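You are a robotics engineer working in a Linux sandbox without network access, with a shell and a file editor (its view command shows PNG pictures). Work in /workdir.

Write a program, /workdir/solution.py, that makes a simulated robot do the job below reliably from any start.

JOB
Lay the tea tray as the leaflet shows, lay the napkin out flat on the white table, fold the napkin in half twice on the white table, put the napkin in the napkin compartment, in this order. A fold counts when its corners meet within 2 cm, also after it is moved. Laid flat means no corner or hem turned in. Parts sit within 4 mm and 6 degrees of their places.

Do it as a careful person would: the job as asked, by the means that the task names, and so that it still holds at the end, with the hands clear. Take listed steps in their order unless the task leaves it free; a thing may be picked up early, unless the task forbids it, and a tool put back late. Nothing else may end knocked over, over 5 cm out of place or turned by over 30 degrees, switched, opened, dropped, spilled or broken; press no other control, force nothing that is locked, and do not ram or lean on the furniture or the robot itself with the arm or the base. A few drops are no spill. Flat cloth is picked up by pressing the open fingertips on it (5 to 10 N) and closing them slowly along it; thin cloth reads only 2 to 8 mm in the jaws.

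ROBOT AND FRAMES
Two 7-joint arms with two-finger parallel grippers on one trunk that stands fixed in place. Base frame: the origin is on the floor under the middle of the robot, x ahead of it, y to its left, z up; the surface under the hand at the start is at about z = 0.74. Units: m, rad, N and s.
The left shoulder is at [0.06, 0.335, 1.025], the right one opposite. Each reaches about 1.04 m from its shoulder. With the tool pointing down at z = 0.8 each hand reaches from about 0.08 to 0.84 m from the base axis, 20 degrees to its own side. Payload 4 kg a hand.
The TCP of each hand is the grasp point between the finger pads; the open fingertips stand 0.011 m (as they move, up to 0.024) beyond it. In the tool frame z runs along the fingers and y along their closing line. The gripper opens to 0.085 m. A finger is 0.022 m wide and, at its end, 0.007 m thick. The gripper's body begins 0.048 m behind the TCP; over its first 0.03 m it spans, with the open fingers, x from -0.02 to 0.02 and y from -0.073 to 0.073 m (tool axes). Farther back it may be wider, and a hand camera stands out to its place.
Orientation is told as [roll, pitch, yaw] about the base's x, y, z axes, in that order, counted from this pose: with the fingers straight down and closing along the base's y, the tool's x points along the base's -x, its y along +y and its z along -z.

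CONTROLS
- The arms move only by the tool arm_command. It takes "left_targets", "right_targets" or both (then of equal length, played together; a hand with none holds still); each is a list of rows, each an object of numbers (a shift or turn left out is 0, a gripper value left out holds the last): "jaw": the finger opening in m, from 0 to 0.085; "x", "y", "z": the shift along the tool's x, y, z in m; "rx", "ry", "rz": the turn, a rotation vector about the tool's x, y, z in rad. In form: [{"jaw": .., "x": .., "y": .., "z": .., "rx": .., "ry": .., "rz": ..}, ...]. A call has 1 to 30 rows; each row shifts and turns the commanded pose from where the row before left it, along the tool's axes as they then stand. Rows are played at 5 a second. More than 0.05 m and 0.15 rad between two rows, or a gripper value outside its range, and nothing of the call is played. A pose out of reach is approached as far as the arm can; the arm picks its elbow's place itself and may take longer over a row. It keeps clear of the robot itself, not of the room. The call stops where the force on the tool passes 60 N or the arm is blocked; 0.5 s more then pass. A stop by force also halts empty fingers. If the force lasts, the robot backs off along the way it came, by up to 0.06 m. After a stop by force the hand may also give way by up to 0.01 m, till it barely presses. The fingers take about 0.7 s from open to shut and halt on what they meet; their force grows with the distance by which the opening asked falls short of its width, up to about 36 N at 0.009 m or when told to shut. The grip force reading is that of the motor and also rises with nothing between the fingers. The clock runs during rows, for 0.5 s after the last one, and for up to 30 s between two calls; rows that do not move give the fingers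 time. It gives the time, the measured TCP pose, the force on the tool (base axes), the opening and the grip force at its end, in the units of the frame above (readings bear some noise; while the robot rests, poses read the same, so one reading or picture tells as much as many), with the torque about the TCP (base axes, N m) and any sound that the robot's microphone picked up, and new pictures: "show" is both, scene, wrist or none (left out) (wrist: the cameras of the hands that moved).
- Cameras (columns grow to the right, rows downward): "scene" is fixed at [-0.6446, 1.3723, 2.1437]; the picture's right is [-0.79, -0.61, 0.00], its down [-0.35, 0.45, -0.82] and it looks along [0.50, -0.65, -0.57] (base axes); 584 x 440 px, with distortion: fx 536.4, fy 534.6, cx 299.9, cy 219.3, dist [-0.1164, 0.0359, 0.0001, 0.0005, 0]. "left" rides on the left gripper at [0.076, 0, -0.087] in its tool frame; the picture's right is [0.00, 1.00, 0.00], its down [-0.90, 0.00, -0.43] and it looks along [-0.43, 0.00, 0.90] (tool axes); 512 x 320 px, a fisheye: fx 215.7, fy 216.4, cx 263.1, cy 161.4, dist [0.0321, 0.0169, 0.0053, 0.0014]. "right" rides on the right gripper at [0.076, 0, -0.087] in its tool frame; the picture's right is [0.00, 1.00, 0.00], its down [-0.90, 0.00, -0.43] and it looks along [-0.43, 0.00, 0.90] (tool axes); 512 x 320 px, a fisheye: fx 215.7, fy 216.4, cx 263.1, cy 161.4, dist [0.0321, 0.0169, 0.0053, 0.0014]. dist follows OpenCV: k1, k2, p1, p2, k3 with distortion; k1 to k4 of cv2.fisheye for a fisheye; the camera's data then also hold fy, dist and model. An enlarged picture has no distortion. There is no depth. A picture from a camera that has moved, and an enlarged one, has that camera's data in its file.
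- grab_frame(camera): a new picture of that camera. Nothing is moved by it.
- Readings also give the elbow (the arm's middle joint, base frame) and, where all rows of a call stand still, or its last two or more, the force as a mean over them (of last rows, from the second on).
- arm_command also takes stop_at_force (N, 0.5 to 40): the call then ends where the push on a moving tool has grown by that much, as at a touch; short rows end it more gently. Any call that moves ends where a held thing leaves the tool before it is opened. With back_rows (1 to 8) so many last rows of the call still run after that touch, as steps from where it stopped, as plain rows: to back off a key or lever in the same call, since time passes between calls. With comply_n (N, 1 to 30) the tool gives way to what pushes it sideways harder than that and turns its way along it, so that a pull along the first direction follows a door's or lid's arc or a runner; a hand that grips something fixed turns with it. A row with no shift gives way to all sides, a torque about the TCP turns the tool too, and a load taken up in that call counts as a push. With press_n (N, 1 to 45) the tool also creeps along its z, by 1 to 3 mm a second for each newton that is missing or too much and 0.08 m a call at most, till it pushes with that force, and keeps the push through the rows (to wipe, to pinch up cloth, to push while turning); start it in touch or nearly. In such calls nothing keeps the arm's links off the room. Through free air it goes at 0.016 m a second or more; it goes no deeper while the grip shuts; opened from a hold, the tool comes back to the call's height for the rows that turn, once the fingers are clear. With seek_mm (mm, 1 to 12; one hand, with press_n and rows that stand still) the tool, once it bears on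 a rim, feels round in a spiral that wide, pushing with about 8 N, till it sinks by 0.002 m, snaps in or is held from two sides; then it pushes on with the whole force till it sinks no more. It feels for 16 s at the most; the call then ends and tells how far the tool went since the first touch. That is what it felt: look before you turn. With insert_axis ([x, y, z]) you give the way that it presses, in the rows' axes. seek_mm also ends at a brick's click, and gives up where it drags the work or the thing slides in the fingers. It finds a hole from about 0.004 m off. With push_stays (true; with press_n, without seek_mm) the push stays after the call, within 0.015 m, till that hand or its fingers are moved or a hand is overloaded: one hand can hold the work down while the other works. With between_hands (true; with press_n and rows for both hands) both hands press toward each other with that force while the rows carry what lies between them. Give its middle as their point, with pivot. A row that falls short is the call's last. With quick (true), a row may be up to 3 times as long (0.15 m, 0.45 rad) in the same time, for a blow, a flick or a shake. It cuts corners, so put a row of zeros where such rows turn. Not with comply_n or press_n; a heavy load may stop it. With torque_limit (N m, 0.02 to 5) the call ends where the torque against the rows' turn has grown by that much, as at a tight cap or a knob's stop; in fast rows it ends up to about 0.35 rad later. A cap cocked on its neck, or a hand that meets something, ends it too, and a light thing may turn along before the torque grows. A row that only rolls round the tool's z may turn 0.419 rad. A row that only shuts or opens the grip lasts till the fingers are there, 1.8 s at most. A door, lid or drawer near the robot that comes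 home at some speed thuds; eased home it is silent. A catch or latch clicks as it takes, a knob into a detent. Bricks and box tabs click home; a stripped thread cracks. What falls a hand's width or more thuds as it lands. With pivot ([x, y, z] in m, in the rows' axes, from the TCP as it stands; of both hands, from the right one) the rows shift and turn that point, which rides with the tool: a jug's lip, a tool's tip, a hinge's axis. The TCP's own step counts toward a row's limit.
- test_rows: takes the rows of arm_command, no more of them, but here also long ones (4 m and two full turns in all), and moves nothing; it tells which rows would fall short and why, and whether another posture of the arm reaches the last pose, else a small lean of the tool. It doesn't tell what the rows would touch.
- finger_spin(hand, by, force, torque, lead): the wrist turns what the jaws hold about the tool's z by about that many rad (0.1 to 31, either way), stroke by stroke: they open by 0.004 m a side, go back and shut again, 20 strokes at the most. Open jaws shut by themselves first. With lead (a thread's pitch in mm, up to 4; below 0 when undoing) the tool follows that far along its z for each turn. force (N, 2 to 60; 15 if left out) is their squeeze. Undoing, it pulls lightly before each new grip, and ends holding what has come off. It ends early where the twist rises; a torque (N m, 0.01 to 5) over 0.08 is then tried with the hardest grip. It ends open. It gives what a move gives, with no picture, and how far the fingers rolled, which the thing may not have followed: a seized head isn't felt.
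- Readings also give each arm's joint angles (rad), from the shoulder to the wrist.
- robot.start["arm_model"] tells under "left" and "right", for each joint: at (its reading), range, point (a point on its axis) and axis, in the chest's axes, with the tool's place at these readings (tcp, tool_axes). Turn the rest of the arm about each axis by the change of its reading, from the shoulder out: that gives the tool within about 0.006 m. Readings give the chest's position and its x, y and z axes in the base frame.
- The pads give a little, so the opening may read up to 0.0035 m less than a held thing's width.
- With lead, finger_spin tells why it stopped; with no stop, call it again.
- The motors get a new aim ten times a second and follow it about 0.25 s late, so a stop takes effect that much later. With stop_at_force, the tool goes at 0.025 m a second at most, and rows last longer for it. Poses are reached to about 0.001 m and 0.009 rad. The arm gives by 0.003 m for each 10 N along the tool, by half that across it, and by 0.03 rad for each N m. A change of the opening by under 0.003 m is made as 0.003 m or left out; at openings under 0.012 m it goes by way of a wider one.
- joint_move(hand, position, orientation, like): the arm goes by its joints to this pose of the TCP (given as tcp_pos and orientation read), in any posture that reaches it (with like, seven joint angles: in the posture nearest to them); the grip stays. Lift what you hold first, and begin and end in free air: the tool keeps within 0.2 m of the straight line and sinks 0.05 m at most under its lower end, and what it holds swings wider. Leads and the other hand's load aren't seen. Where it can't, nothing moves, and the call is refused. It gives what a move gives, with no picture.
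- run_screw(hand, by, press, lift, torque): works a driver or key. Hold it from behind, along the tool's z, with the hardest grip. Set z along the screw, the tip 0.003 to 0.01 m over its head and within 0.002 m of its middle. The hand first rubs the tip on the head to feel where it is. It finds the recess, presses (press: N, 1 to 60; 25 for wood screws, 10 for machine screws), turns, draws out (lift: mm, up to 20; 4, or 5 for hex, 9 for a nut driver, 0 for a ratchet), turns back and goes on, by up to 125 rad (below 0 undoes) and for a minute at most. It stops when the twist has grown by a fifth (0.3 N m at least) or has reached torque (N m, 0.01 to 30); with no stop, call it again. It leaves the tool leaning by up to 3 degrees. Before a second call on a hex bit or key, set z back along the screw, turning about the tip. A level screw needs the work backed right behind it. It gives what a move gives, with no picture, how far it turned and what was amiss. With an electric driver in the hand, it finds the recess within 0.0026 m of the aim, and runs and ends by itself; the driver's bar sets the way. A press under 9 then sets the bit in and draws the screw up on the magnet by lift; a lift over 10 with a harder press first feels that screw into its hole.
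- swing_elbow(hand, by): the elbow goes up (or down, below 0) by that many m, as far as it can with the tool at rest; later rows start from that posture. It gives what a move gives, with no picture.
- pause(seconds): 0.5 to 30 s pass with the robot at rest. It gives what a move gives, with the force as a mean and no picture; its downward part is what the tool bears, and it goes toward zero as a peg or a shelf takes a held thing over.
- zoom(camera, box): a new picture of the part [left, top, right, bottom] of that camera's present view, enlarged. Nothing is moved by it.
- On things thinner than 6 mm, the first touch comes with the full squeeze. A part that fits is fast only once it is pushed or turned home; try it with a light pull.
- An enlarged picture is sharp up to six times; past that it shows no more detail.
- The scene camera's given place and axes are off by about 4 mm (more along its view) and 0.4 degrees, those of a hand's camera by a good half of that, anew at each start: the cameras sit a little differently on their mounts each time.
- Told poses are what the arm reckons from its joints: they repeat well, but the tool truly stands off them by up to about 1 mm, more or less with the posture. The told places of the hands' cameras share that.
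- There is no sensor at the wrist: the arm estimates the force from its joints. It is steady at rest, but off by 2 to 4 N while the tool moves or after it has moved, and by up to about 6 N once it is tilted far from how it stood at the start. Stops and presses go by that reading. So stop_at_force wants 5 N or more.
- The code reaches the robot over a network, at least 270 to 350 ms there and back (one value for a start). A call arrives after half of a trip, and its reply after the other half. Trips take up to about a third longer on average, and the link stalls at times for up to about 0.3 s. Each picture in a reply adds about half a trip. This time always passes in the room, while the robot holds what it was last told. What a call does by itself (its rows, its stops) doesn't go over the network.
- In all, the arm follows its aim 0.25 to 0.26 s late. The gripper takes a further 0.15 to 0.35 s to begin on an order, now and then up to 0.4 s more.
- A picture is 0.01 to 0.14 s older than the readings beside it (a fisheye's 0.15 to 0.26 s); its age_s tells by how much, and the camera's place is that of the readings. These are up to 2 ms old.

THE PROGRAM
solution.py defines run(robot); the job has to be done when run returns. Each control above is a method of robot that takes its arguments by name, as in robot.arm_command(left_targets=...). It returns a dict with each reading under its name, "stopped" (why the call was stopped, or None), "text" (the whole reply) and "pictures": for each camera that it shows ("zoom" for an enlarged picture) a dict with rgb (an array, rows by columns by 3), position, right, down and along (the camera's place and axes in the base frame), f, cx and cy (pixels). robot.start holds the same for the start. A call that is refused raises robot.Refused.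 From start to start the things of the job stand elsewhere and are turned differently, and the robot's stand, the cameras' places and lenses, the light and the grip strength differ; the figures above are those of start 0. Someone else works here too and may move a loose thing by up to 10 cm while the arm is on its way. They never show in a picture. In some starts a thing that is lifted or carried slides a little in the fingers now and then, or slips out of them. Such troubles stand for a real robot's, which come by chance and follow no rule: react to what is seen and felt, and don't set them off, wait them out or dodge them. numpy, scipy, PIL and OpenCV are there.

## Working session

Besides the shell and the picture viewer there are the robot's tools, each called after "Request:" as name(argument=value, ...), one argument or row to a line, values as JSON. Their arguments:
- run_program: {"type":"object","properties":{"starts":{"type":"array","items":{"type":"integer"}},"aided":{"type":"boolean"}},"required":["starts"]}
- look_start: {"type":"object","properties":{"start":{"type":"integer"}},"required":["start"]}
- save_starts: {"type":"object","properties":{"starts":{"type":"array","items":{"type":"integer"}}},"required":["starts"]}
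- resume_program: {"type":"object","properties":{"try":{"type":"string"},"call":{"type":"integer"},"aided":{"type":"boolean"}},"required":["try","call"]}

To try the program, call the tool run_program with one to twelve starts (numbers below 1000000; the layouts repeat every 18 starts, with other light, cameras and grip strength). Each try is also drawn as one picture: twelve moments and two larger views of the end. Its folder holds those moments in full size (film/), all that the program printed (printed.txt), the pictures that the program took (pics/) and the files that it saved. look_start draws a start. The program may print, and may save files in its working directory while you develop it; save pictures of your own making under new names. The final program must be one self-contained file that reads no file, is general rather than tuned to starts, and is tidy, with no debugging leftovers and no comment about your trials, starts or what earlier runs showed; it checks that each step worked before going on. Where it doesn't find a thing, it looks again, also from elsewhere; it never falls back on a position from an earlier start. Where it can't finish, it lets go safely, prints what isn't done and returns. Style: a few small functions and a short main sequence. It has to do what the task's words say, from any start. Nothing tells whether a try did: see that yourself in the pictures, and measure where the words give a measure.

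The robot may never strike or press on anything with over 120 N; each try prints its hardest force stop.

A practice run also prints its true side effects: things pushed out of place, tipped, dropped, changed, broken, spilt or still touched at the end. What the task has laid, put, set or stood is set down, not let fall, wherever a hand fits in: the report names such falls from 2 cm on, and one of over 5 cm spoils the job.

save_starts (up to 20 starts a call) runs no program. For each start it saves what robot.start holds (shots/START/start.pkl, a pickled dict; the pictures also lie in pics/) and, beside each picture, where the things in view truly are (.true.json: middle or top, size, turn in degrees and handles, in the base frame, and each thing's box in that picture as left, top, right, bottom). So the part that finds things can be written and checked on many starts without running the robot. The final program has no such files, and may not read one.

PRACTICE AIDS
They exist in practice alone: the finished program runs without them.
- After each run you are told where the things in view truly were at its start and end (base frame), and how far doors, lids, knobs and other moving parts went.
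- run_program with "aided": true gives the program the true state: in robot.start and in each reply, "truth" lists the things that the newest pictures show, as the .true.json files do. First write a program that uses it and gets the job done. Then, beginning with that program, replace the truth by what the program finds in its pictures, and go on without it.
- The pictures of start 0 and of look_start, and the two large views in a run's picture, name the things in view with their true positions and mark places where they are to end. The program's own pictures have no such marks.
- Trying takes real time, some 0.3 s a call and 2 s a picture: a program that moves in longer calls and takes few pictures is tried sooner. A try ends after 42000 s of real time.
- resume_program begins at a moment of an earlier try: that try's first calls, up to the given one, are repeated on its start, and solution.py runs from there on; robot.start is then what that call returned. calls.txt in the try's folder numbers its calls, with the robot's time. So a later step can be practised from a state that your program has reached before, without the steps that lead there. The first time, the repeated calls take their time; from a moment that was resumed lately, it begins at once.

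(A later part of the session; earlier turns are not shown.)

```bash
cd /workdir && ls && wc -l src/*.py && cat mk.sh && cat src/core.py
```

```text
__pycache__
jaw.py
kin.py
lg.sh
lg2.sh
lib.py
meas.py
mk.sh
mock.py
mont.py
pics
runs
shots
show.sh
solution.py
src
src_ctx4
src_ctx5
src_ctx6
src_ctx7
start0
tmp
tools_mont.py
   178 src/base.py
    76 src/base0.py
   510 src/cloth.py
   343 src/core.py
   131 src/dev.py
    29 src/e1.py
    18 src/e10.py
    17 src/e11.py
    17 src/e12.py
    13 src/e13.py
     9 src/e14.py
    20 src/e15.py
    13 src/e16.py
    20 src/e17.py
    29 src/e2.py
    24 src/e3.py
    28 src/e4.py
    38 src/e5.py
    27 src/e6.py
    18 src/e7.py
    19 src/e8.py
    13 src/e9.py
    12 src/f1.py
    26 src/f2.py
    30 src/f3.py
    22 src/f4.py
    28 src/f5.py
    16 src/f6.py
    90 src/fold.py
    38 src/g1.py
    14 src/g2.py
    11 src/g3.py
    27 src/g4.py
    10 src/g5.py
   101 src/hooks.py
    27 src/k1.py
    17 src/m1.py
    40 src/m2.py
    25 src/m3.py
    17 src/m4.py
    23 src/s1.py
    24 src/t1.py
   291 src/tray.py
     7 src/ys.py
  2486 total
#!/bin/bash
cd /workdir; rm -rf tmp/var; mkdir -p tmp/var; chmod 777 tmp/var
cat $(for f in core "$@"; do echo src/$f.py; done) > solution.py; python3 -m py_compile solution.py; date
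from collections import namedtuple
from itertools import permutations

import cv2
import numpy as np
from scipy.optimize import least_squares
from scipy.spatial.transform import Rotation

HANDS = ("left", "right")
SIDE = {"left": 1, "right": -1}
SHOULDER = {h: np.array([0.06, 0.335 * SIDE[h], 1.025]) for h in HANDS}
WRIST = 0.31                  # from the TCP to the wrist centre
NEAR, REACH = 0.27, 0.715     # from the shoulder to the wrist centre
TIPS = 0.024                  # from the TCP to the shut fingertips
CAMERA = np.array([0.076, 0, -0.087])
DOWN = np.diag([-1.0, 1.0, -1.0])
POSTURE = [0.1, 0.1, 0.0, 1.5, 0.0, 1.5, 1.5]
TABLE_Z = 0.74
X, Y = np.eye(2)

# Balls (x, y, z, radius in tool axes) that stand for the hand, its camera and the wrist.
HAND_BALLS = np.array([
    [0, 0.02, -0.005, 0.02], [0, -0.02, -0.005, 0.02], [0, 0.04, -0.06, 0.027], [0, -0.04, -0.06, 0.027],
    [0, 0, -0.11, 0.045], [0, 0, -0.18, 0.048], [0, 0, -0.25, 0.05], [0, 0, -0.31, 0.065],
    [0.076, 0, -0.095, 0.028], [0.06, 0.025, -0.17, 0.03], [0.06, -0.025, -0.17, 0.03], [-0.05, 0, -0.11, 0.025]])

# tilt is a level vector: the way the fingers lean, as long as the angle.
Pose = namedtuple("Pose", "p yaw tilt jaw", defaults=(np.zeros(2), None))


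class Setback(Exception):
    """A step did not work; the caller looks again and starts it anew."""


class OutOfReach(Setback):
    """No hand pose was found for a step; nothing has moved."""


# ---------------------------------------------------------------- geometry

def norm(v):
    return np.linalg.norm(v, axis=-1)


def unit(v):
    return np.asarray(v, float) / (norm(v) + 1e-12)


def heading(v):
    return float(np.arctan2(v[1], v[0]))


def toward(angle):
    return np.array([np.cos(angle), np.sin(angle)])


def wrap(a, middle=0.0, period=2 * np.pi):
    return (a - middle + period / 2) % period - period / 2 + middle


def at(xy, z):
    return np.array([xy[0], xy[1], z])


def shifted(pose, xy=(0, 0), dz=0.0):
    return pose._replace(p=pose.p + at(xy, dz))


def raised(pose, dz):
    return shifted(pose, dz=dz)


def axes(pose):
    lean = Rotation.from_rotvec([pose.tilt[1], -pose.tilt[0], 0.0])
    return (lean * Rotation.from_euler("z", pose.yaw)).as_matrix() @ DOWN


def posed(p, R, yaw):
    """The pose with these axes, its yaw counted near a given one."""
    pose = Pose(p, 0.0, unit(R[:2, 2]) * np.arctan2(norm(R[:2, 2]), -R[2, 2]))
    return pose._replace(yaw=wrap(-heading((axes(pose).T @ R)[:, 0]), yaw))


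def fingertips(pose):
    return pose.p + TIPS * axes(pose)[:, 2]


def leaned(pose, lean):
    """The pose turned about its shut fingertips, so that the fingers lean that much more."""
    R = Rotation.from_rotvec([lean[1], -lean[0], 0.0]).as_matrix() @ axes(pose)
    return posed(fingertips(pose) - TIPS * R[:, 2], R, pose.yaw)._replace(jaw=pose.jaw)


def opened(pose, jaw):
    """The pose with the fingers opened; if one of them lies lower, it stays where it is."""
    R = axes(pose)
    return pose._replace(p=pose.p + R[:, 1] * np.clip(2 * R[2, 1], -1, 1) * jaw / 2 + R[:, 2] * 1.5 * jaw ** 2, jaw=jaw)


def arm_span(hand, pose):
    """From the shoulder to the wrist centre."""
    return pose.p - WRIST * axes(pose)[:, 2] - SHOULDER[hand]


def mid_yaw(hand, pose):
    """The yaw at which the wrist is in the middle of its range."""
    return heading(arm_span(hand, pose)) + np.pi * SIDE[hand]


def in_reach(hand, pose):
    """The pose, leaned as far as the arm needs to get there."""
    out = unit((pose.p - SHOULDER[hand])[:2])
    while norm(pose.tilt) < 1.3:
        span = norm(arm_span(hand, pose))
        if NEAR <= span <= REACH:
            break
        pose = pose._replace(tilt=pose.tilt + 0.004 * np.sign(span - NEAR) * out)
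    return pose


def blend(a, b, s):
    return Pose(*(u + s * (v - u) for u, v in zip(a[:3], b[:3])), b.jaw)


def fingertips_on(xy, z, yaw, pitch, jaw=0.0):
    """The pose that has the lowest edge of the fingertips at a height, the fingers pitched about their closing line."""
    pose = Pose(np.zeros(3), yaw, pitch * toward(yaw))
    return pose._replace(p=at(xy, z + 0.011 * abs(np.sin(pitch))) - (TIPS - 1.5 * jaw ** 2) * axes(pose)[:, 2])


def row_between(a, b):
    R = axes(a)
    step = (*(R.T @ (b.p - a.p)), *Rotation.from_matrix(R.T @ axes(b)).as_rotvec())
    row = dict(zip(("x", "y", "z", "rx", "ry", "rz"), map(float, step)))
    return row if b.jaw is None else {**row, "jaw": float(b.jaw)}


def hand_balls(pose):
    return pose.p + HAND_BALLS[:, :3] @ axes(pose).T


def hand_gap(a, b):
    return (norm(hand_balls(a)[:, None] - hand_balls(b)) - HAND_BALLS[:, 3] - HAND_BALLS[:, 3, None]).min()


# ---------------------------------------------------------------- pictures

def project(pic, points):
    """The pixels at which a hand camera's picture shows these points."""
    rays = (points - pic["position"]) @ np.array([pic["right"], pic["down"], pic["along"]]).T
    if pic.get("model") == "fisheye":
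        r = norm(rays[..., :2]) + 1e-12
        t = np.arctan2(r, rays[..., 2])
        scale = t * (1 + sum(k * t ** (2 * i + 2) for i, k in enumerate(pic["dist"]))) / r
    else:
        scale = 1 / np.maximum(rays[..., 2], 1e-6)
    return rays[..., :2] * scale[..., None] * [pic["f"], pic.get("fy", pic["f"])] + [pic["cx"], pic["cy"]]


def remounted(pic, mount):
    """The picture, its camera shifted by mount[:3] and turned by mount[3:] in its own axes."""
    R = np.array([pic["right"], pic["down"], pic["along"]]).T
    turned = R @ Rotation.from_rotvec(mount[3:]).as_matrix()
    return {**pic, "position": pic["position"] + R @ mount[:3], **dict(zip(("right", "down", "along"), turned.T))}


class Plan:
    """A picture redrawn as a map of a level plane: rows run along x, columns along y."""

    def __init__(self, pic, centre, half, z, res=0.001):
        steps = np.arange(-round(half / res), round(half / res) + 1) * res
        self.res = res
        self.xy = np.stack(np.meshgrid(centre[0] + steps, centre[1] + steps, indexing="ij"), -1)
        pixels = project(pic, np.dstack([self.xy, np.full(self.xy.shape[:2], z)]))
        self.rgb = cv2.remap(pic["rgb"], pixels.astype(np.float32), None, cv2.INTER_LINEAR).astype(np.float32)

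    def colours(self):
        """The map's colours as parts of the white table's."""
        rgb = cv2.GaussianBlur(self.rgb, (0, 0), 0.7)
        grey = rgb[(rgb.min(2) > 0.72 * rgb.max(2)) & (rgb.sum(2) > 150)]
        return rgb / (np.median(grey, 0) if len(grey) else 255.0)


class Shape:
    """The outline of the largest patch that a mask marks in a map."""

    def __init__(self, plan, mask, name):
        mask = cv2.morphologyEx(mask.astype(np.uint8), cv2.MORPH_OPEN, np.ones((3, 3), np.uint8))
        mask = cv2.morphologyEx(mask, cv2.MORPH_CLOSE, cv2.getStructuringElement(cv2.MORPH_ELLIPSE, (13, 13)))
        contour = max(cv2.findContours(mask, cv2.RETR_EXTERNAL, cv2.CHAIN_APPROX_NONE)[0], key=cv2.contourArea, default=None)
        if contour is None or cv2.contourArea(contour) * plan.res ** 2 < 0.002:
            raise Setback(f"the {name} is not in view")
        self.inside = plan.xy[cv2.drawContours(0 * mask, [contour], -1, 1, -1) > 0]
        self.outline = plan.xy[contour[:, 0, 1], contour[:, 0, 0]]
        self.centre = self.inside.mean(0)
        self.cell = plan.res ** 2
        self.area = len(self.inside) * self.cell

    def corners(self):
        """Where the lines along the four sides meet, in order round the shape."""
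        corners = cv2.boxPoints(cv2.minAreaRect(self.outline.astype(np.float32))).astype(float)
        for _ in range(2):
            lines = []
            for a, b in zip(corners, np.roll(corners, -1, 0)):
                way = unit(b - a)
                across = np.array([-way[1], way[0]])
                s, t = (self.outline - a) @ way, (self.outline - a) @ across
                on_side = (abs(t) < 0.03) & (s > 0.02) & (s < norm(b - a) - 0.02)
                slope, shift = np.polyfit(s[on_side], t[on_side], 1) if on_side.sum() > 20 else (0, 0)
                lines.append((across - slope * way, (across - slope * way) @ a + shift))
            corners = np.array([np.linalg.solve([m[0], n[0]], [m[1], n[1]]) for m, n in zip(lines[-1:] + lines, lines)])
        return corners

    def misfit(self, width, length):
        """How far the outline is from a rectangle of this size: at its corners, along its sides and in its size."""
        corners = self.corners()
        sides = norm(corners - np.roll(corners, 1, 0))
        quad = corners.astype(np.float32)
        return (max(norm(self.outline - c).min() for c in corners),
                max(abs(cv2.pointPolygonTest(quad, tuple(p), True)) for p in self.outline[::5]),
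                abs(np.sort(sides) - [width, width, length, length]).max())

    def middle_line(self, way):
        """The middles of the two opposite sides that lie most nearly along way from each other, the leading one first."""
        corners = self.corners()
        middles = (corners + np.roll(corners, 1, 0)) / 2
        k = np.argmax([unit(m - corners.mean(0)) @ way for m in middles])
        return middles[k], middles[k - 2]


# ---------------------------------------------------------------- the robot

class Rig:
    """Moves the hands through poses and takes their pictures."""

    def __init__(self, robot):
        self.robot = robot
        self.last = robot.start
        self.mount = {h: np.zeros(6) for h in HANDS}

    def pose(self, hand):
        R = Rotation.from_euler("xyz", self.last[hand + "_orientation"]).as_matrix() @ DOWN
        pose = posed(np.array(self.last[hand + "_tcp_pos"], float), R, 0.0)
        return pose._replace(yaw=wrap(pose.yaw, mid_yaw(hand, pose) - SIDE[hand] * self.last[hand + "_joint angles"][6]))

    def width(self, hand):
        return self.last[hand + "_gripper_width"]

    def settle(self, leeway=0.0):
        """Bring the arms into their usual posture, elbows up and wrists unwound, unless they are that near it."""
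        for hand in ("right", "left"):
            s = SIDE[hand]
            if abs(np.array(self.last[hand + "_joint angles"]) - POSTURE)[1:6].max() >= leeway:
                try:
                    self.last = self.robot.joint_move(hand=hand, position=[0.41, 0.30 * s, 1.10], orientation=[0.0, 0.0, s * np.pi / 2], like=POSTURE)
                except self.robot.Refused as refusal:
                    print("Settling the arms:", refusal)

    def rows(self, ways, step):
        """Rows that take the hands through their ways of poses, in step with each other."""
        now = {h: self.pose(h) for h in ways}
        rows = {h: [] for h in ways}
        for goals in zip(*ways.values()):
            goals = {h: in_reach(h, g) for h, g in zip(ways, goals)}
            count = int(max(norm(g.p - now[h].p) / step for h, g in goals.items())) + 1
            while True:
                stops = {h: [now[h]] + [in_reach(h, blend(now[h], g, (k + 1) / count)) for k in range(count)] for h, g in goals.items()}
                new = {h: [row_between(a, b) for a, b in zip(s, s[1:])] for h, s in stops.items()}
                turn = max(max(norm([r["rx"], r["ry"], r["rz"]]) for n in new.values() for r in n),
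                           max(abs(g.yaw - now[h].yaw) / count for h, g in goals.items()))
                if turn < 0.145 or count > 90:
                    break
                count = max(count + 1, int(count * turn / 0.145))
            for h in ways:
                rows[h] += new[h]
            now = goals
        return rows

    def play(self, rows, **options):
        """Play rows; tells why they were stopped, if they were."""
        for i in range(0, max(map(len, rows.values())), 30):
            self.last = self.robot.arm_command(**{h + "_targets": r[i:i + 30] for h, r in rows.items()}, **options)
            if self.last["stopped"]:
                break
        return self.last["stopped"]

    def attempt(self, ways, step=0.047, **options):
        return self.play(self.rows(ways, step), **options)

    def move(self, ways, step=0.047):
        """Go all the way, or raise a Setback."""
        stopped = self.attempt(ways, step)
        if stopped:
            raise Setback(stopped)
        for hand, way in ways.items():
            if norm(self.pose(hand).p - way[-1].p) > 0.02:
                raise Setback(f"the {hand} hand did not get to its place")

    def go(self, hand, *way, step=0.047):
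        self.move({hand: way}, step)

    def look(self, hand, centre, half):
        """An enlarged picture of what lies within half of a point."""
        pose = self.pose(hand)
        R = axes(pose)
        lens = dict(position=pose.p + R @ CAMERA, right=R[:, 1], down=R @ [-0.902, 0, -0.431], along=R @ [-0.431, 0, 0.902],
                    f=215.7, cx=263.1, cy=161.4, model="fisheye", dist=[0.0321, 0.0169, 0.0053, 0.0014])
        pixels = project(lens, centre + half * np.array([at(toward(a), 0) for a in np.arange(16) * np.pi / 8]))
        box = np.clip([*pixels.min(0), *pixels.max(0)], 0, [512, 320, 512, 320])
        reply = self.robot.zoom(camera=hand, box=[int(b) for b in box])
        return remounted(reply["pictures"]["zoom"], self.mount[hand])

    def calibrate(self, hand, centre, half, shape):
        """Work out how the camera sits on the hand from three views of a thing with four corners; tells these, the near right one first."""
        pictures, seen = [], []
        for quarters, height in ((3, 0.34), (2, 0.42), (1, 0.34)):
            self.go(hand, viewpoint(hand, centre, height, SIDE[hand] * quarters * np.pi / 2))
            self.mount[hand] = np.zeros(6)
            pictures.append(self.look(hand, centre, half))
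            corners = shape(Plan(pictures[-1], centre, half, centre[2])).corners()
            seen.append(corners[np.argsort([wrap(heading(c - centre[:2])) for c in corners])])

        def pixels(pic, corners):
            return project(pic, np.c_[corners.reshape(4, 2), np.full(4, centre[2])]).ravel()

        def errors(v):
            return np.concatenate([150 * v[:6]] + [pixels(remounted(p, v[:6]), v[6:]) - pixels(p, c) for p, c in zip(pictures, seen)])

        best = least_squares(errors, np.r_[np.zeros(6), seen[1].ravel()], loss="soft_l1").x
        self.mount[hand] = best[:6]
        return best[6:].reshape(4, 2)


def viewpoint(hand, xy, height, yaw=None):
    """The pose that holds the camera over a point, with the open fingers as far out of the way as the arm's reach allows."""
    out = unit(xy[:2] - SHOULDER[hand][:2])
    yaw = heading(out) + np.pi * SIDE[hand] if yaw is None else yaw
    for lean in np.arange(0, 1.0, 0.02):
        pose = Pose(np.zeros(3), yaw, lean * out - 0.17 * toward(yaw), 0.085)
        pose = pose._replace(p=at(xy, TABLE_Z + height) - axes(pose) @ CAMERA)
        if norm(arm_span(hand, pose)) < REACH:
            break
    return pose
```

```bash
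cd /workdir && cat src/fold.py && cat src/k1.py src/g5.py src/hooks.py
```

```text
SKEW = 0.2
ALONG, ACROSS = toward(np.pi / 2 - SKEW), toward(-SKEW)
OVERHANG = 0.022
FLIP = ((0.03, 0.02, 0, 0.6), (0.12, 0.045, 0.1, 0.3), (0.32, 0.07, 0.35, -0.1), (0.52, 0.08, 0.6, -0.4), (0.77, 0.06, 0.85, -0.55), (0.93, 0.028, 1, -0.55), (1, 0.011, 1, -0.55))


def face_grip(xy, up, way, lean):
    """The left hand's pose with its shut fingertips over a point, closing along way and leaning that way."""
    return leaned(Pose(at(xy, TABLE_Z + up + TIPS), heading(way) + np.pi / 2), lean * way)


def crease_grip(xy, up, turn, lean=0.65):
    """The right hand's pose on the first crease, leaning outward as far as it reaches and, past that, along the crease."""
    for tilt in [-a * ACROSS for a in np.arange(lean, 0.25, -0.03)] + [-0.25 * ACROSS + b * ALONG for b in np.arange(0, 1, 0.03)]:
        pose = leaned(Pose(at(xy, TABLE_Z + up + TIPS), -SKEW - np.pi * (0.5 + turn)), tilt)
        if norm(arm_span("right", pose)) < REACH:
            break
    return pose


class Napkin(Napkin):
    def corner_place(self):
        return np.array([self.edge - OVERHANG, self.tray[1] + VAR.get("ky", 0.17)])

    def fold_once(self, cloth):
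        rig = self.rig
        ends = cloth.middle_row(Y, (0.016, 0.016))
        closing = heading(ends[0] - ends[1]) - np.pi / 2
        carry = self.pinch({h: Spot(xy, closing, -closing - SKEW, leeway=0) for h, xy in zip(HANDS, ends)}, jaw=0.042)
        self.check_hold(HANDS)
        right = self.corner_place() + 0.122 * ACROSS + 0.016 * ALONG
        left = right + (self.span() - 0.002) * ALONG
        descent = [(0.175, 0.14, 0), (0.175, 0.075, 0.2), (0.1, 0.04, 0.45), (0.03, 0.02, 0.65), (0.012, 0.013, 0.65), (0, 0.008, 0.65)]
        paths = {"left": [leaned(carry["left"]._replace(p=at(left - back * ACROSS, TABLE_Z + TIPS + up)), -lean * ACROSS) for back, up, lean in descent],
                 "right": [crease_grip(right - back * ACROSS, up, 0, lean) for back, up, lean in descent]}
        self.hang({h: p[0] for h, p in paths.items()}, 0.05)
        rig.move({h: p[1:] for h, p in paths.items()}, step=0.03)
        rep(rig, "  laid"); snap(rig, "laid1")
        wide = opened(rig.pose("left"), 0.03)
        rig.go("left", wide, shifted(wide, 0.012 * ACROSS, 0.012), shifted(wide, 0.01 * ACROSS, 0.07))
        return self.see("left", right - 0.05 * ACROSS + 0.14 * ALONG, 0.18)

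    def corner_near(self, hand, xy, out, z=TABLE_Z + 0.002):
        cloth = Cloth(Plan(self.rig.look(hand, at(xy, z), 0.06), xy, 0.06, z))
        turn = np.array([[1, -1], [1, 1]]) / np.sqrt(2)
        sides = np.array([turn @ out, turn.T @ out])
        near = cloth.outline[norm(cloth.outline - xy) < 0.045]
        tip = near[np.argmax(near @ out)]
        square = (near[norm(near - tip) < 0.025] @ sides.T).max(0) @ sides
        log("  corner", hand, tip.round(4), square.round(4))
        return (tip + square) / 2

    def take_by_faces(self, corner, way, out, lean=0.7):
        """Bring one finger up under a corner that hangs over the table's edge, and shut the other on it."""
        rig = self.rig

        def grip(xy, depth):
            return face_grip(np.array([self.edge - 0.015, (xy + depth * way)[1]]), 0.002, way, lean)

        over = shifted(opened(grip(corner, 0.013), 0.06), -0.025 * X - 0.02 * way, 0.07)
        rig.go("left", leaned(shifted(over, 0.08 * way, 0.1), -lean * way), over)
        corner = self.corner_near("left", corner, out)
        under, shut = raised(opened(grip(corner, 0.013), 0.06), -0.028), grip(corner, 0.019)
        rig.go("left", shifted(under, -0.025 * X), step=0.03)
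        rig.go("left", under, raised(under, 0.012), opened(shut, 0.06), *[opened(shut, jaw) for jaw in (0.048, 0.036, 0.024, 0.016, 0.008, 0.0, 0.0, 0.0)], step=0.012)
        rep(rig, "  faces"); snap(rig, "shut", "left")
        return corner

    def fold_twice(self, strip):
        rig = self.rig
        k2 = strip.outline[np.argmax(strip.outline @ (ALONG - ACROSS))]
        k = self.take_by_faces(self.corner_place(), ALONG, unit(-ALONG - ACROSS))
        starts = {h: fingertips(rig.pose(h))[:2] for h in HANDS}

        def ways(target, steps):
            ends = {h: target + ACROSS * ((starts[h] - k) @ ACROSS) - depth * ALONG for h, depth in (("left", 0.023), ("right", 0.016))}
            xy = {h: [starts[h] + s * (ends[h] - starts[h]) for s, *_ in steps] for h in HANDS}
            return {"left": [face_grip(c, up, ALONG, lean) for c, (s, up, _, lean) in zip(xy["left"], steps)],
                    "right": [crease_grip(c - 0.008 * np.sin(np.pi * s) * ACROSS, up + 0.004, turn) for c, (s, up, turn, _) in zip(xy["right"], steps)]}

        rig.move(ways(k2, FLIP[:4]), step=0.02)
        snap(rig, "half", "left")
        k2 = self.corner_near("left", k2, unit(ALONG - ACROSS))
        rig.move(ways(k2, FLIP[4:]), step=0.015)
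        rep(rig, "  placed"); snap(rig, "placed", "left")
        self.let_go(HANDS)
        self.clear()
        return self.see("left", k2 + 0.068 * (ACROSS - ALONG), 0.13)
def run(robot):
    global TABLE_Z
    rig=Rig(robot)
    tray=np.array(tr(rig,'white table')['top'][:2])-[0.14,0.2]; log(tray)
    rig.settle()
    TABLE_Z+=0.04
    globals()['snap']=lambda *a:None; globals()['rep']=lambda *a:None
    nap=Napkin(rig,tray)
    nap.check_hold=lambda *a:None; nap.corner_near=lambda h,xy,out:xy
    class Fake:
        def middle_row(s,*a): return [nap.middle+0.121*Y,nap.middle-0.121*Y]
    def pinch(spots,**k):
        grips=nap.choose_grips(spots,TABLE_Z+0.03); rig.move({h:[raised(g,0.1),g._replace(jaw=0)] for h,g in grips.items()})
        return {h: Pose(rig.pose(h).p, wrap(spots[h].closing + np.pi / 2, grips[h].yaw, np.pi) + spots[h].turn) for h in grips}
    nap.pinch=pinch
    def see(hand,xy,half,z=0):
        rig.go(hand, viewpoint(hand, xy, min(0.46, 0.1 + 1.4 * half), SIDE[hand] * np.pi)); f=Fake(); f.outline=np.array([nap.corner_place()+0.274*ALONG]); return f
    nap.see=see
    for ky in (0.17,0.23):
        VAR['ky']=ky; log('KY',ky)
        try:
            nap.clear()
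            nap.fold_twice(nap.fold_once(Fake()))
            log('OK')
        except Setback as e:
            log('SETBACK',e)
            rig.attempt({h:[raised(rig.pose(h),0.1)] for h in HANDS})
def run(robot):
    rig=Rig(robot); rig.mount['left']=np.array([0.3,0.6,-1.9,-2.1,0.2,0])*1e-3
    nap=Napkin(rig,np.array([0.605,-0.13]))
    VAR.update(lean=dict(left=0.65,right=0.0))
    try:
        strip=nap.fold_once(nap.find())
        nap.fold_twice(strip)
        log('DONE')
    except Setback as e:
        log('SETBACK',e)


# ---- development hooks
import time, os, builtins
T0=time.time(); N=[0]; RIG=[None]
def log(*a):
    with open('log.txt','a') as f: builtins.print(*a,file=f)
def print(*a): log('PRINT',*a)
def tr(rig,name):
    t=[t for t in (getattr(rig,'reply',{}).get('truth') or rig.robot.start.get('truth') or []) if t['name']==name]
    return t[0] if t else None
def variant(n):
    for k in range(1000):
        try: os.mkdir(f'/workdir/tmp/var/{k}'); return k%n
        except FileExistsError: pass
def rep(rig,tag,hands=HANDS):
    r=rig.last
    log(tag,'t',r.get('time'),'real %.0f'%(time.time()-T0),*[f"| {h[0]} jaw {1000*r[h+'_gripper_width']:.1f} p {np.round(r[h+'_tcp_pos'],3).tolist()} yaw {np.degrees(rig.pose(h).yaw):.0f} tilt {np.degrees(norm(rig.pose(h).tilt)):.0f} F {np.round(r[h+'_contact_force']).astype(int).tolist()}" for h in hands])
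def hook(cls,name,before=None,after=None):
    f=getattr(cls,name)
    def g(self,*a,**k):
        if before: before(self,*a,**k)
        r=f(self,*a,**k)
        if after: after(self,r,*a,**k)
        return r
    setattr(cls,name,g)
hook(Rig,'__init__',after=lambda s,r,*a: RIG.__setitem__(0,s))
def _played(s,r,*a,**k):
    if r: log('  STOPPED',r[:110])
    for l in s.last['text'].split('\n'):
        if 'out of reach' in l: log('  REACH t',s.last['time'],l[:5],l[l.find('row'):][:160],s.last[l[:5].strip()+'_joint angles'] if l[:5].strip() in HANDS else '')
hook(Rig,'play',after=_played)
def corner_note(n):
    c=np.array(n['own_corners']); d=norm(c[:,None]-c[None])
    if d.max()<0.08:
        c=c[np.argsort(-c[:,2])]; e=np.round(1000*(c-c.mean(0))).astype(int)
        return 'SPREAD %.0f x %s y %s z %s'%(1000*d.max(),e[:,0].tolist(),e[:,1].tolist(),np.round(1000*(c[:,2]-TABLE_Z)).astype(int).tolist())
    if n['lies_open']>0.4 and np.sort(d,1)[:,1].max()<0.05:
        pr=[(i,j) if c[i,2]>c[j,2] else (j,i) for i in range(4) for j in range(i) if d[i,j]<0.05]
        return 'PAIRS %s'%[np.round(1000*(c[i]-c[j])).astype(int).tolist() for i,j in pr]
    return 'open %.2f hems %s z %s'%(n['lies_open'],np.round(1000*norm(c-np.roll(c,1,0))).astype(int).tolist(),np.round(1000*(c[:,2]-TABLE_Z)).astype(int).tolist())
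def _cloth(s,r,plan):
    im=np.ascontiguousarray(np.clip(plan.colours()[...,::-1]*170,0,255).astype(np.uint8))
    ij=lambda q:tuple(int(round(v)) for v in ((np.array(q[:2])-plan.xy[0,0])/plan.res)[::-1])
    for q in s.outline[::4]: cv2.circle(im,ij(q),0,(0,0,255))
    n=tr(RIG[0],'napkin')
    if n:
        for k,q in enumerate(n['own_corners']): cv2.circle(im,ij(q),4,(255,0,0),1); cv2.putText(im,str(k),tuple(np.add(ij(q),(5,0)).tolist()),0,0.5,(255,0,0))
    lo=np.maximum(np.array(ij(s.outline.min(0)))-30,0); hi=np.array(ij(s.outline.max(0)))+30
    cv2.imwrite(f'v{N[0]:02d}.png',im[lo[1]:hi[1],lo[0]:hi[0]])
    try:
        log('VIEW',N[0],'t',RIG[0].last.get('time'),'area %.2f'%s.share,'sides',np.round(1000*norm(s.corners()-np.roll(s.corners(),1,0))).astype(int).tolist(),'misfit',np.round(1000*np.array(s.misfit(NAPKIN,NAPKIN))).astype(int).tolist()[:2],
        'over %.0f %.0f'%(1000*s.overhang(-X)[0],1000*s.overhang(Y)[0]) if s.share<0.6 else '',corner_note(n) if n else '','top %.0f'%(1000*(n['top_z']-TABLE_Z)) if n else '')
    except Exception as e: log('VIEW',N[0],e)
    N[0]+=1
class _Spy:
    def __init__(s,robot): s.r=robot
    def __getattr__(s,k): return getattr(s.r,k)
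    def zoom(s,**k):
        RIG[0].reply=s.r.zoom(**k); return RIG[0].reply
    def joint_move(s,**k):
        log('  settle',k['hand'],RIG[0].last[k['hand']+'_joint angles']); return s.r.joint_move(**k)
hook(Rig,'__init__',after=lambda s,r,robot: setattr(s,'robot',_Spy(robot)))
if 'Cloth' in globals():
    hook(Cloth,'__init__',after=_cloth)
    hook(Hands,'stretch',after=lambda s,r,span: log('  stretch to %.3f got %.3f'%(span,s.span())))
    for _n in ('untangle','lay_by','turn_out','fold_once','fold_twice','stow','iron','nudge'): hook(Napkin,_n,before=lambda s,*a,_n=_n,**k: log('DO',_n,'real %.0f'%(time.time()-T0),*([np.round(a[0].inward,1).tolist()] if _n=='lay_by' else [])))
    hook(Hands,'pinch',after=lambda s,r,spots,**k: rep(s.rig,'  pinched',list(spots)))
    hook(Hands,'check_hold',before=lambda s,hands,*a: a and rep(s.rig,'  holds',list(hands)))
def peek3(rig,cam):
    rig.reply=rig.robot.grab_frame(camera=cam); n=tr(rig,'napkin')
    log('  corners-hand',np.round(1000*(np.array(n['own_corners'])-rig.pose(cam).p)).astype(int).tolist())
def peek(rig,tag,cam):
    rig.reply=rig.robot.grab_frame(camera=cam); n=tr(rig,'napkin'); log('  peek',tag,n and corner_note(n))
VAR={}; PEEK=[0]
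def layers(rig,tag):
    if not PEEK[0]: return
    rig.reply=rig.robot.grab_frame(camera='right'); n=tr(rig,'napkin')
    cv2.imwrite(f'p{N[0]:02d}_{tag}.png',rig.reply['pictures']['right']['rgb'][...,::-1])
    if not n: return
    c=np.array(n['own_corners'])
    if PEEK[0]==1:
        low=np.argsort(c[:,1]); lo,hi=sorted(low[:2],key=lambda i:c[i,2]),sorted(low[2:],key=lambda i:-c[i,2]); ORDER[:]=[*hi,*lo]; PEEK[0]=2
    d=np.round(1000*(c-fingertips(rig.pose('right')))).astype(int)[ORDER]
    log('  ',tag,'ABCD',ORDER,'x',d[:,0].tolist(),'y',d[:,1].tolist(),'z',d[:,2].tolist(),'spread %.0f'%(1000*norm(c[:,None]-c[None]).max()))
ORDER=[]
def _f2(s,*a):
    n=tr(s.rig,'napkin'); c=np.array(n['own_corners']); low=np.argsort(c[:,1]); o=list(n['own_corners'])
    top=TOP[:]; hi=sorted(low[2:],key=lambda i:i not in top); lo=sorted(low[:2],key=lambda i:i in top); ORDER[:]=[int(i) for i in (*hi,*lo)]; PEEK[0]=2
TOP=[]
def _f1(s,*a):
    c=np.array(tr(s.rig,'napkin')['own_corners']); TOP[:]=np.argsort(c[:,0])[:2].tolist(); PEEK[0]=0
if 'Cloth' in globals():
    hook(Hands,'hang',before=lambda s,*a: layers(s.rig,'pinched'),after=lambda s,*a: layers(s.rig,'hung'))
    hook(Hands,'let_go',before=lambda s,*a: layers(s.rig,'laid'),after=lambda s,*a: layers(s.rig,'free'))
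    hook(Hands,'check_hold',before=lambda s,hands,*a: a and layers(s.rig,'held'))
SN=[0]
def snap(rig,tag,cam='right'):
    rig.reply=rig.robot.grab_frame(camera=cam); n=tr(rig,'napkin')
    cv2.imwrite(f's{SN[0]:02d}_{tag}.png',rig.reply['pictures'][cam]['rgb'][...,::-1]); SN[0]+=1
    if n: log('   snap',tag,np.round(1000*(np.array(n['own_corners'])-[0,0,TABLE_Z])).astype(int).tolist(),'tip',np.round(1000*(fingertips(rig.pose(cam))-[0,0,TABLE_Z])).astype(int).tolist(),'F',np.round(rig.last[cam+'_contact_force']).astype(int).tolist())
```

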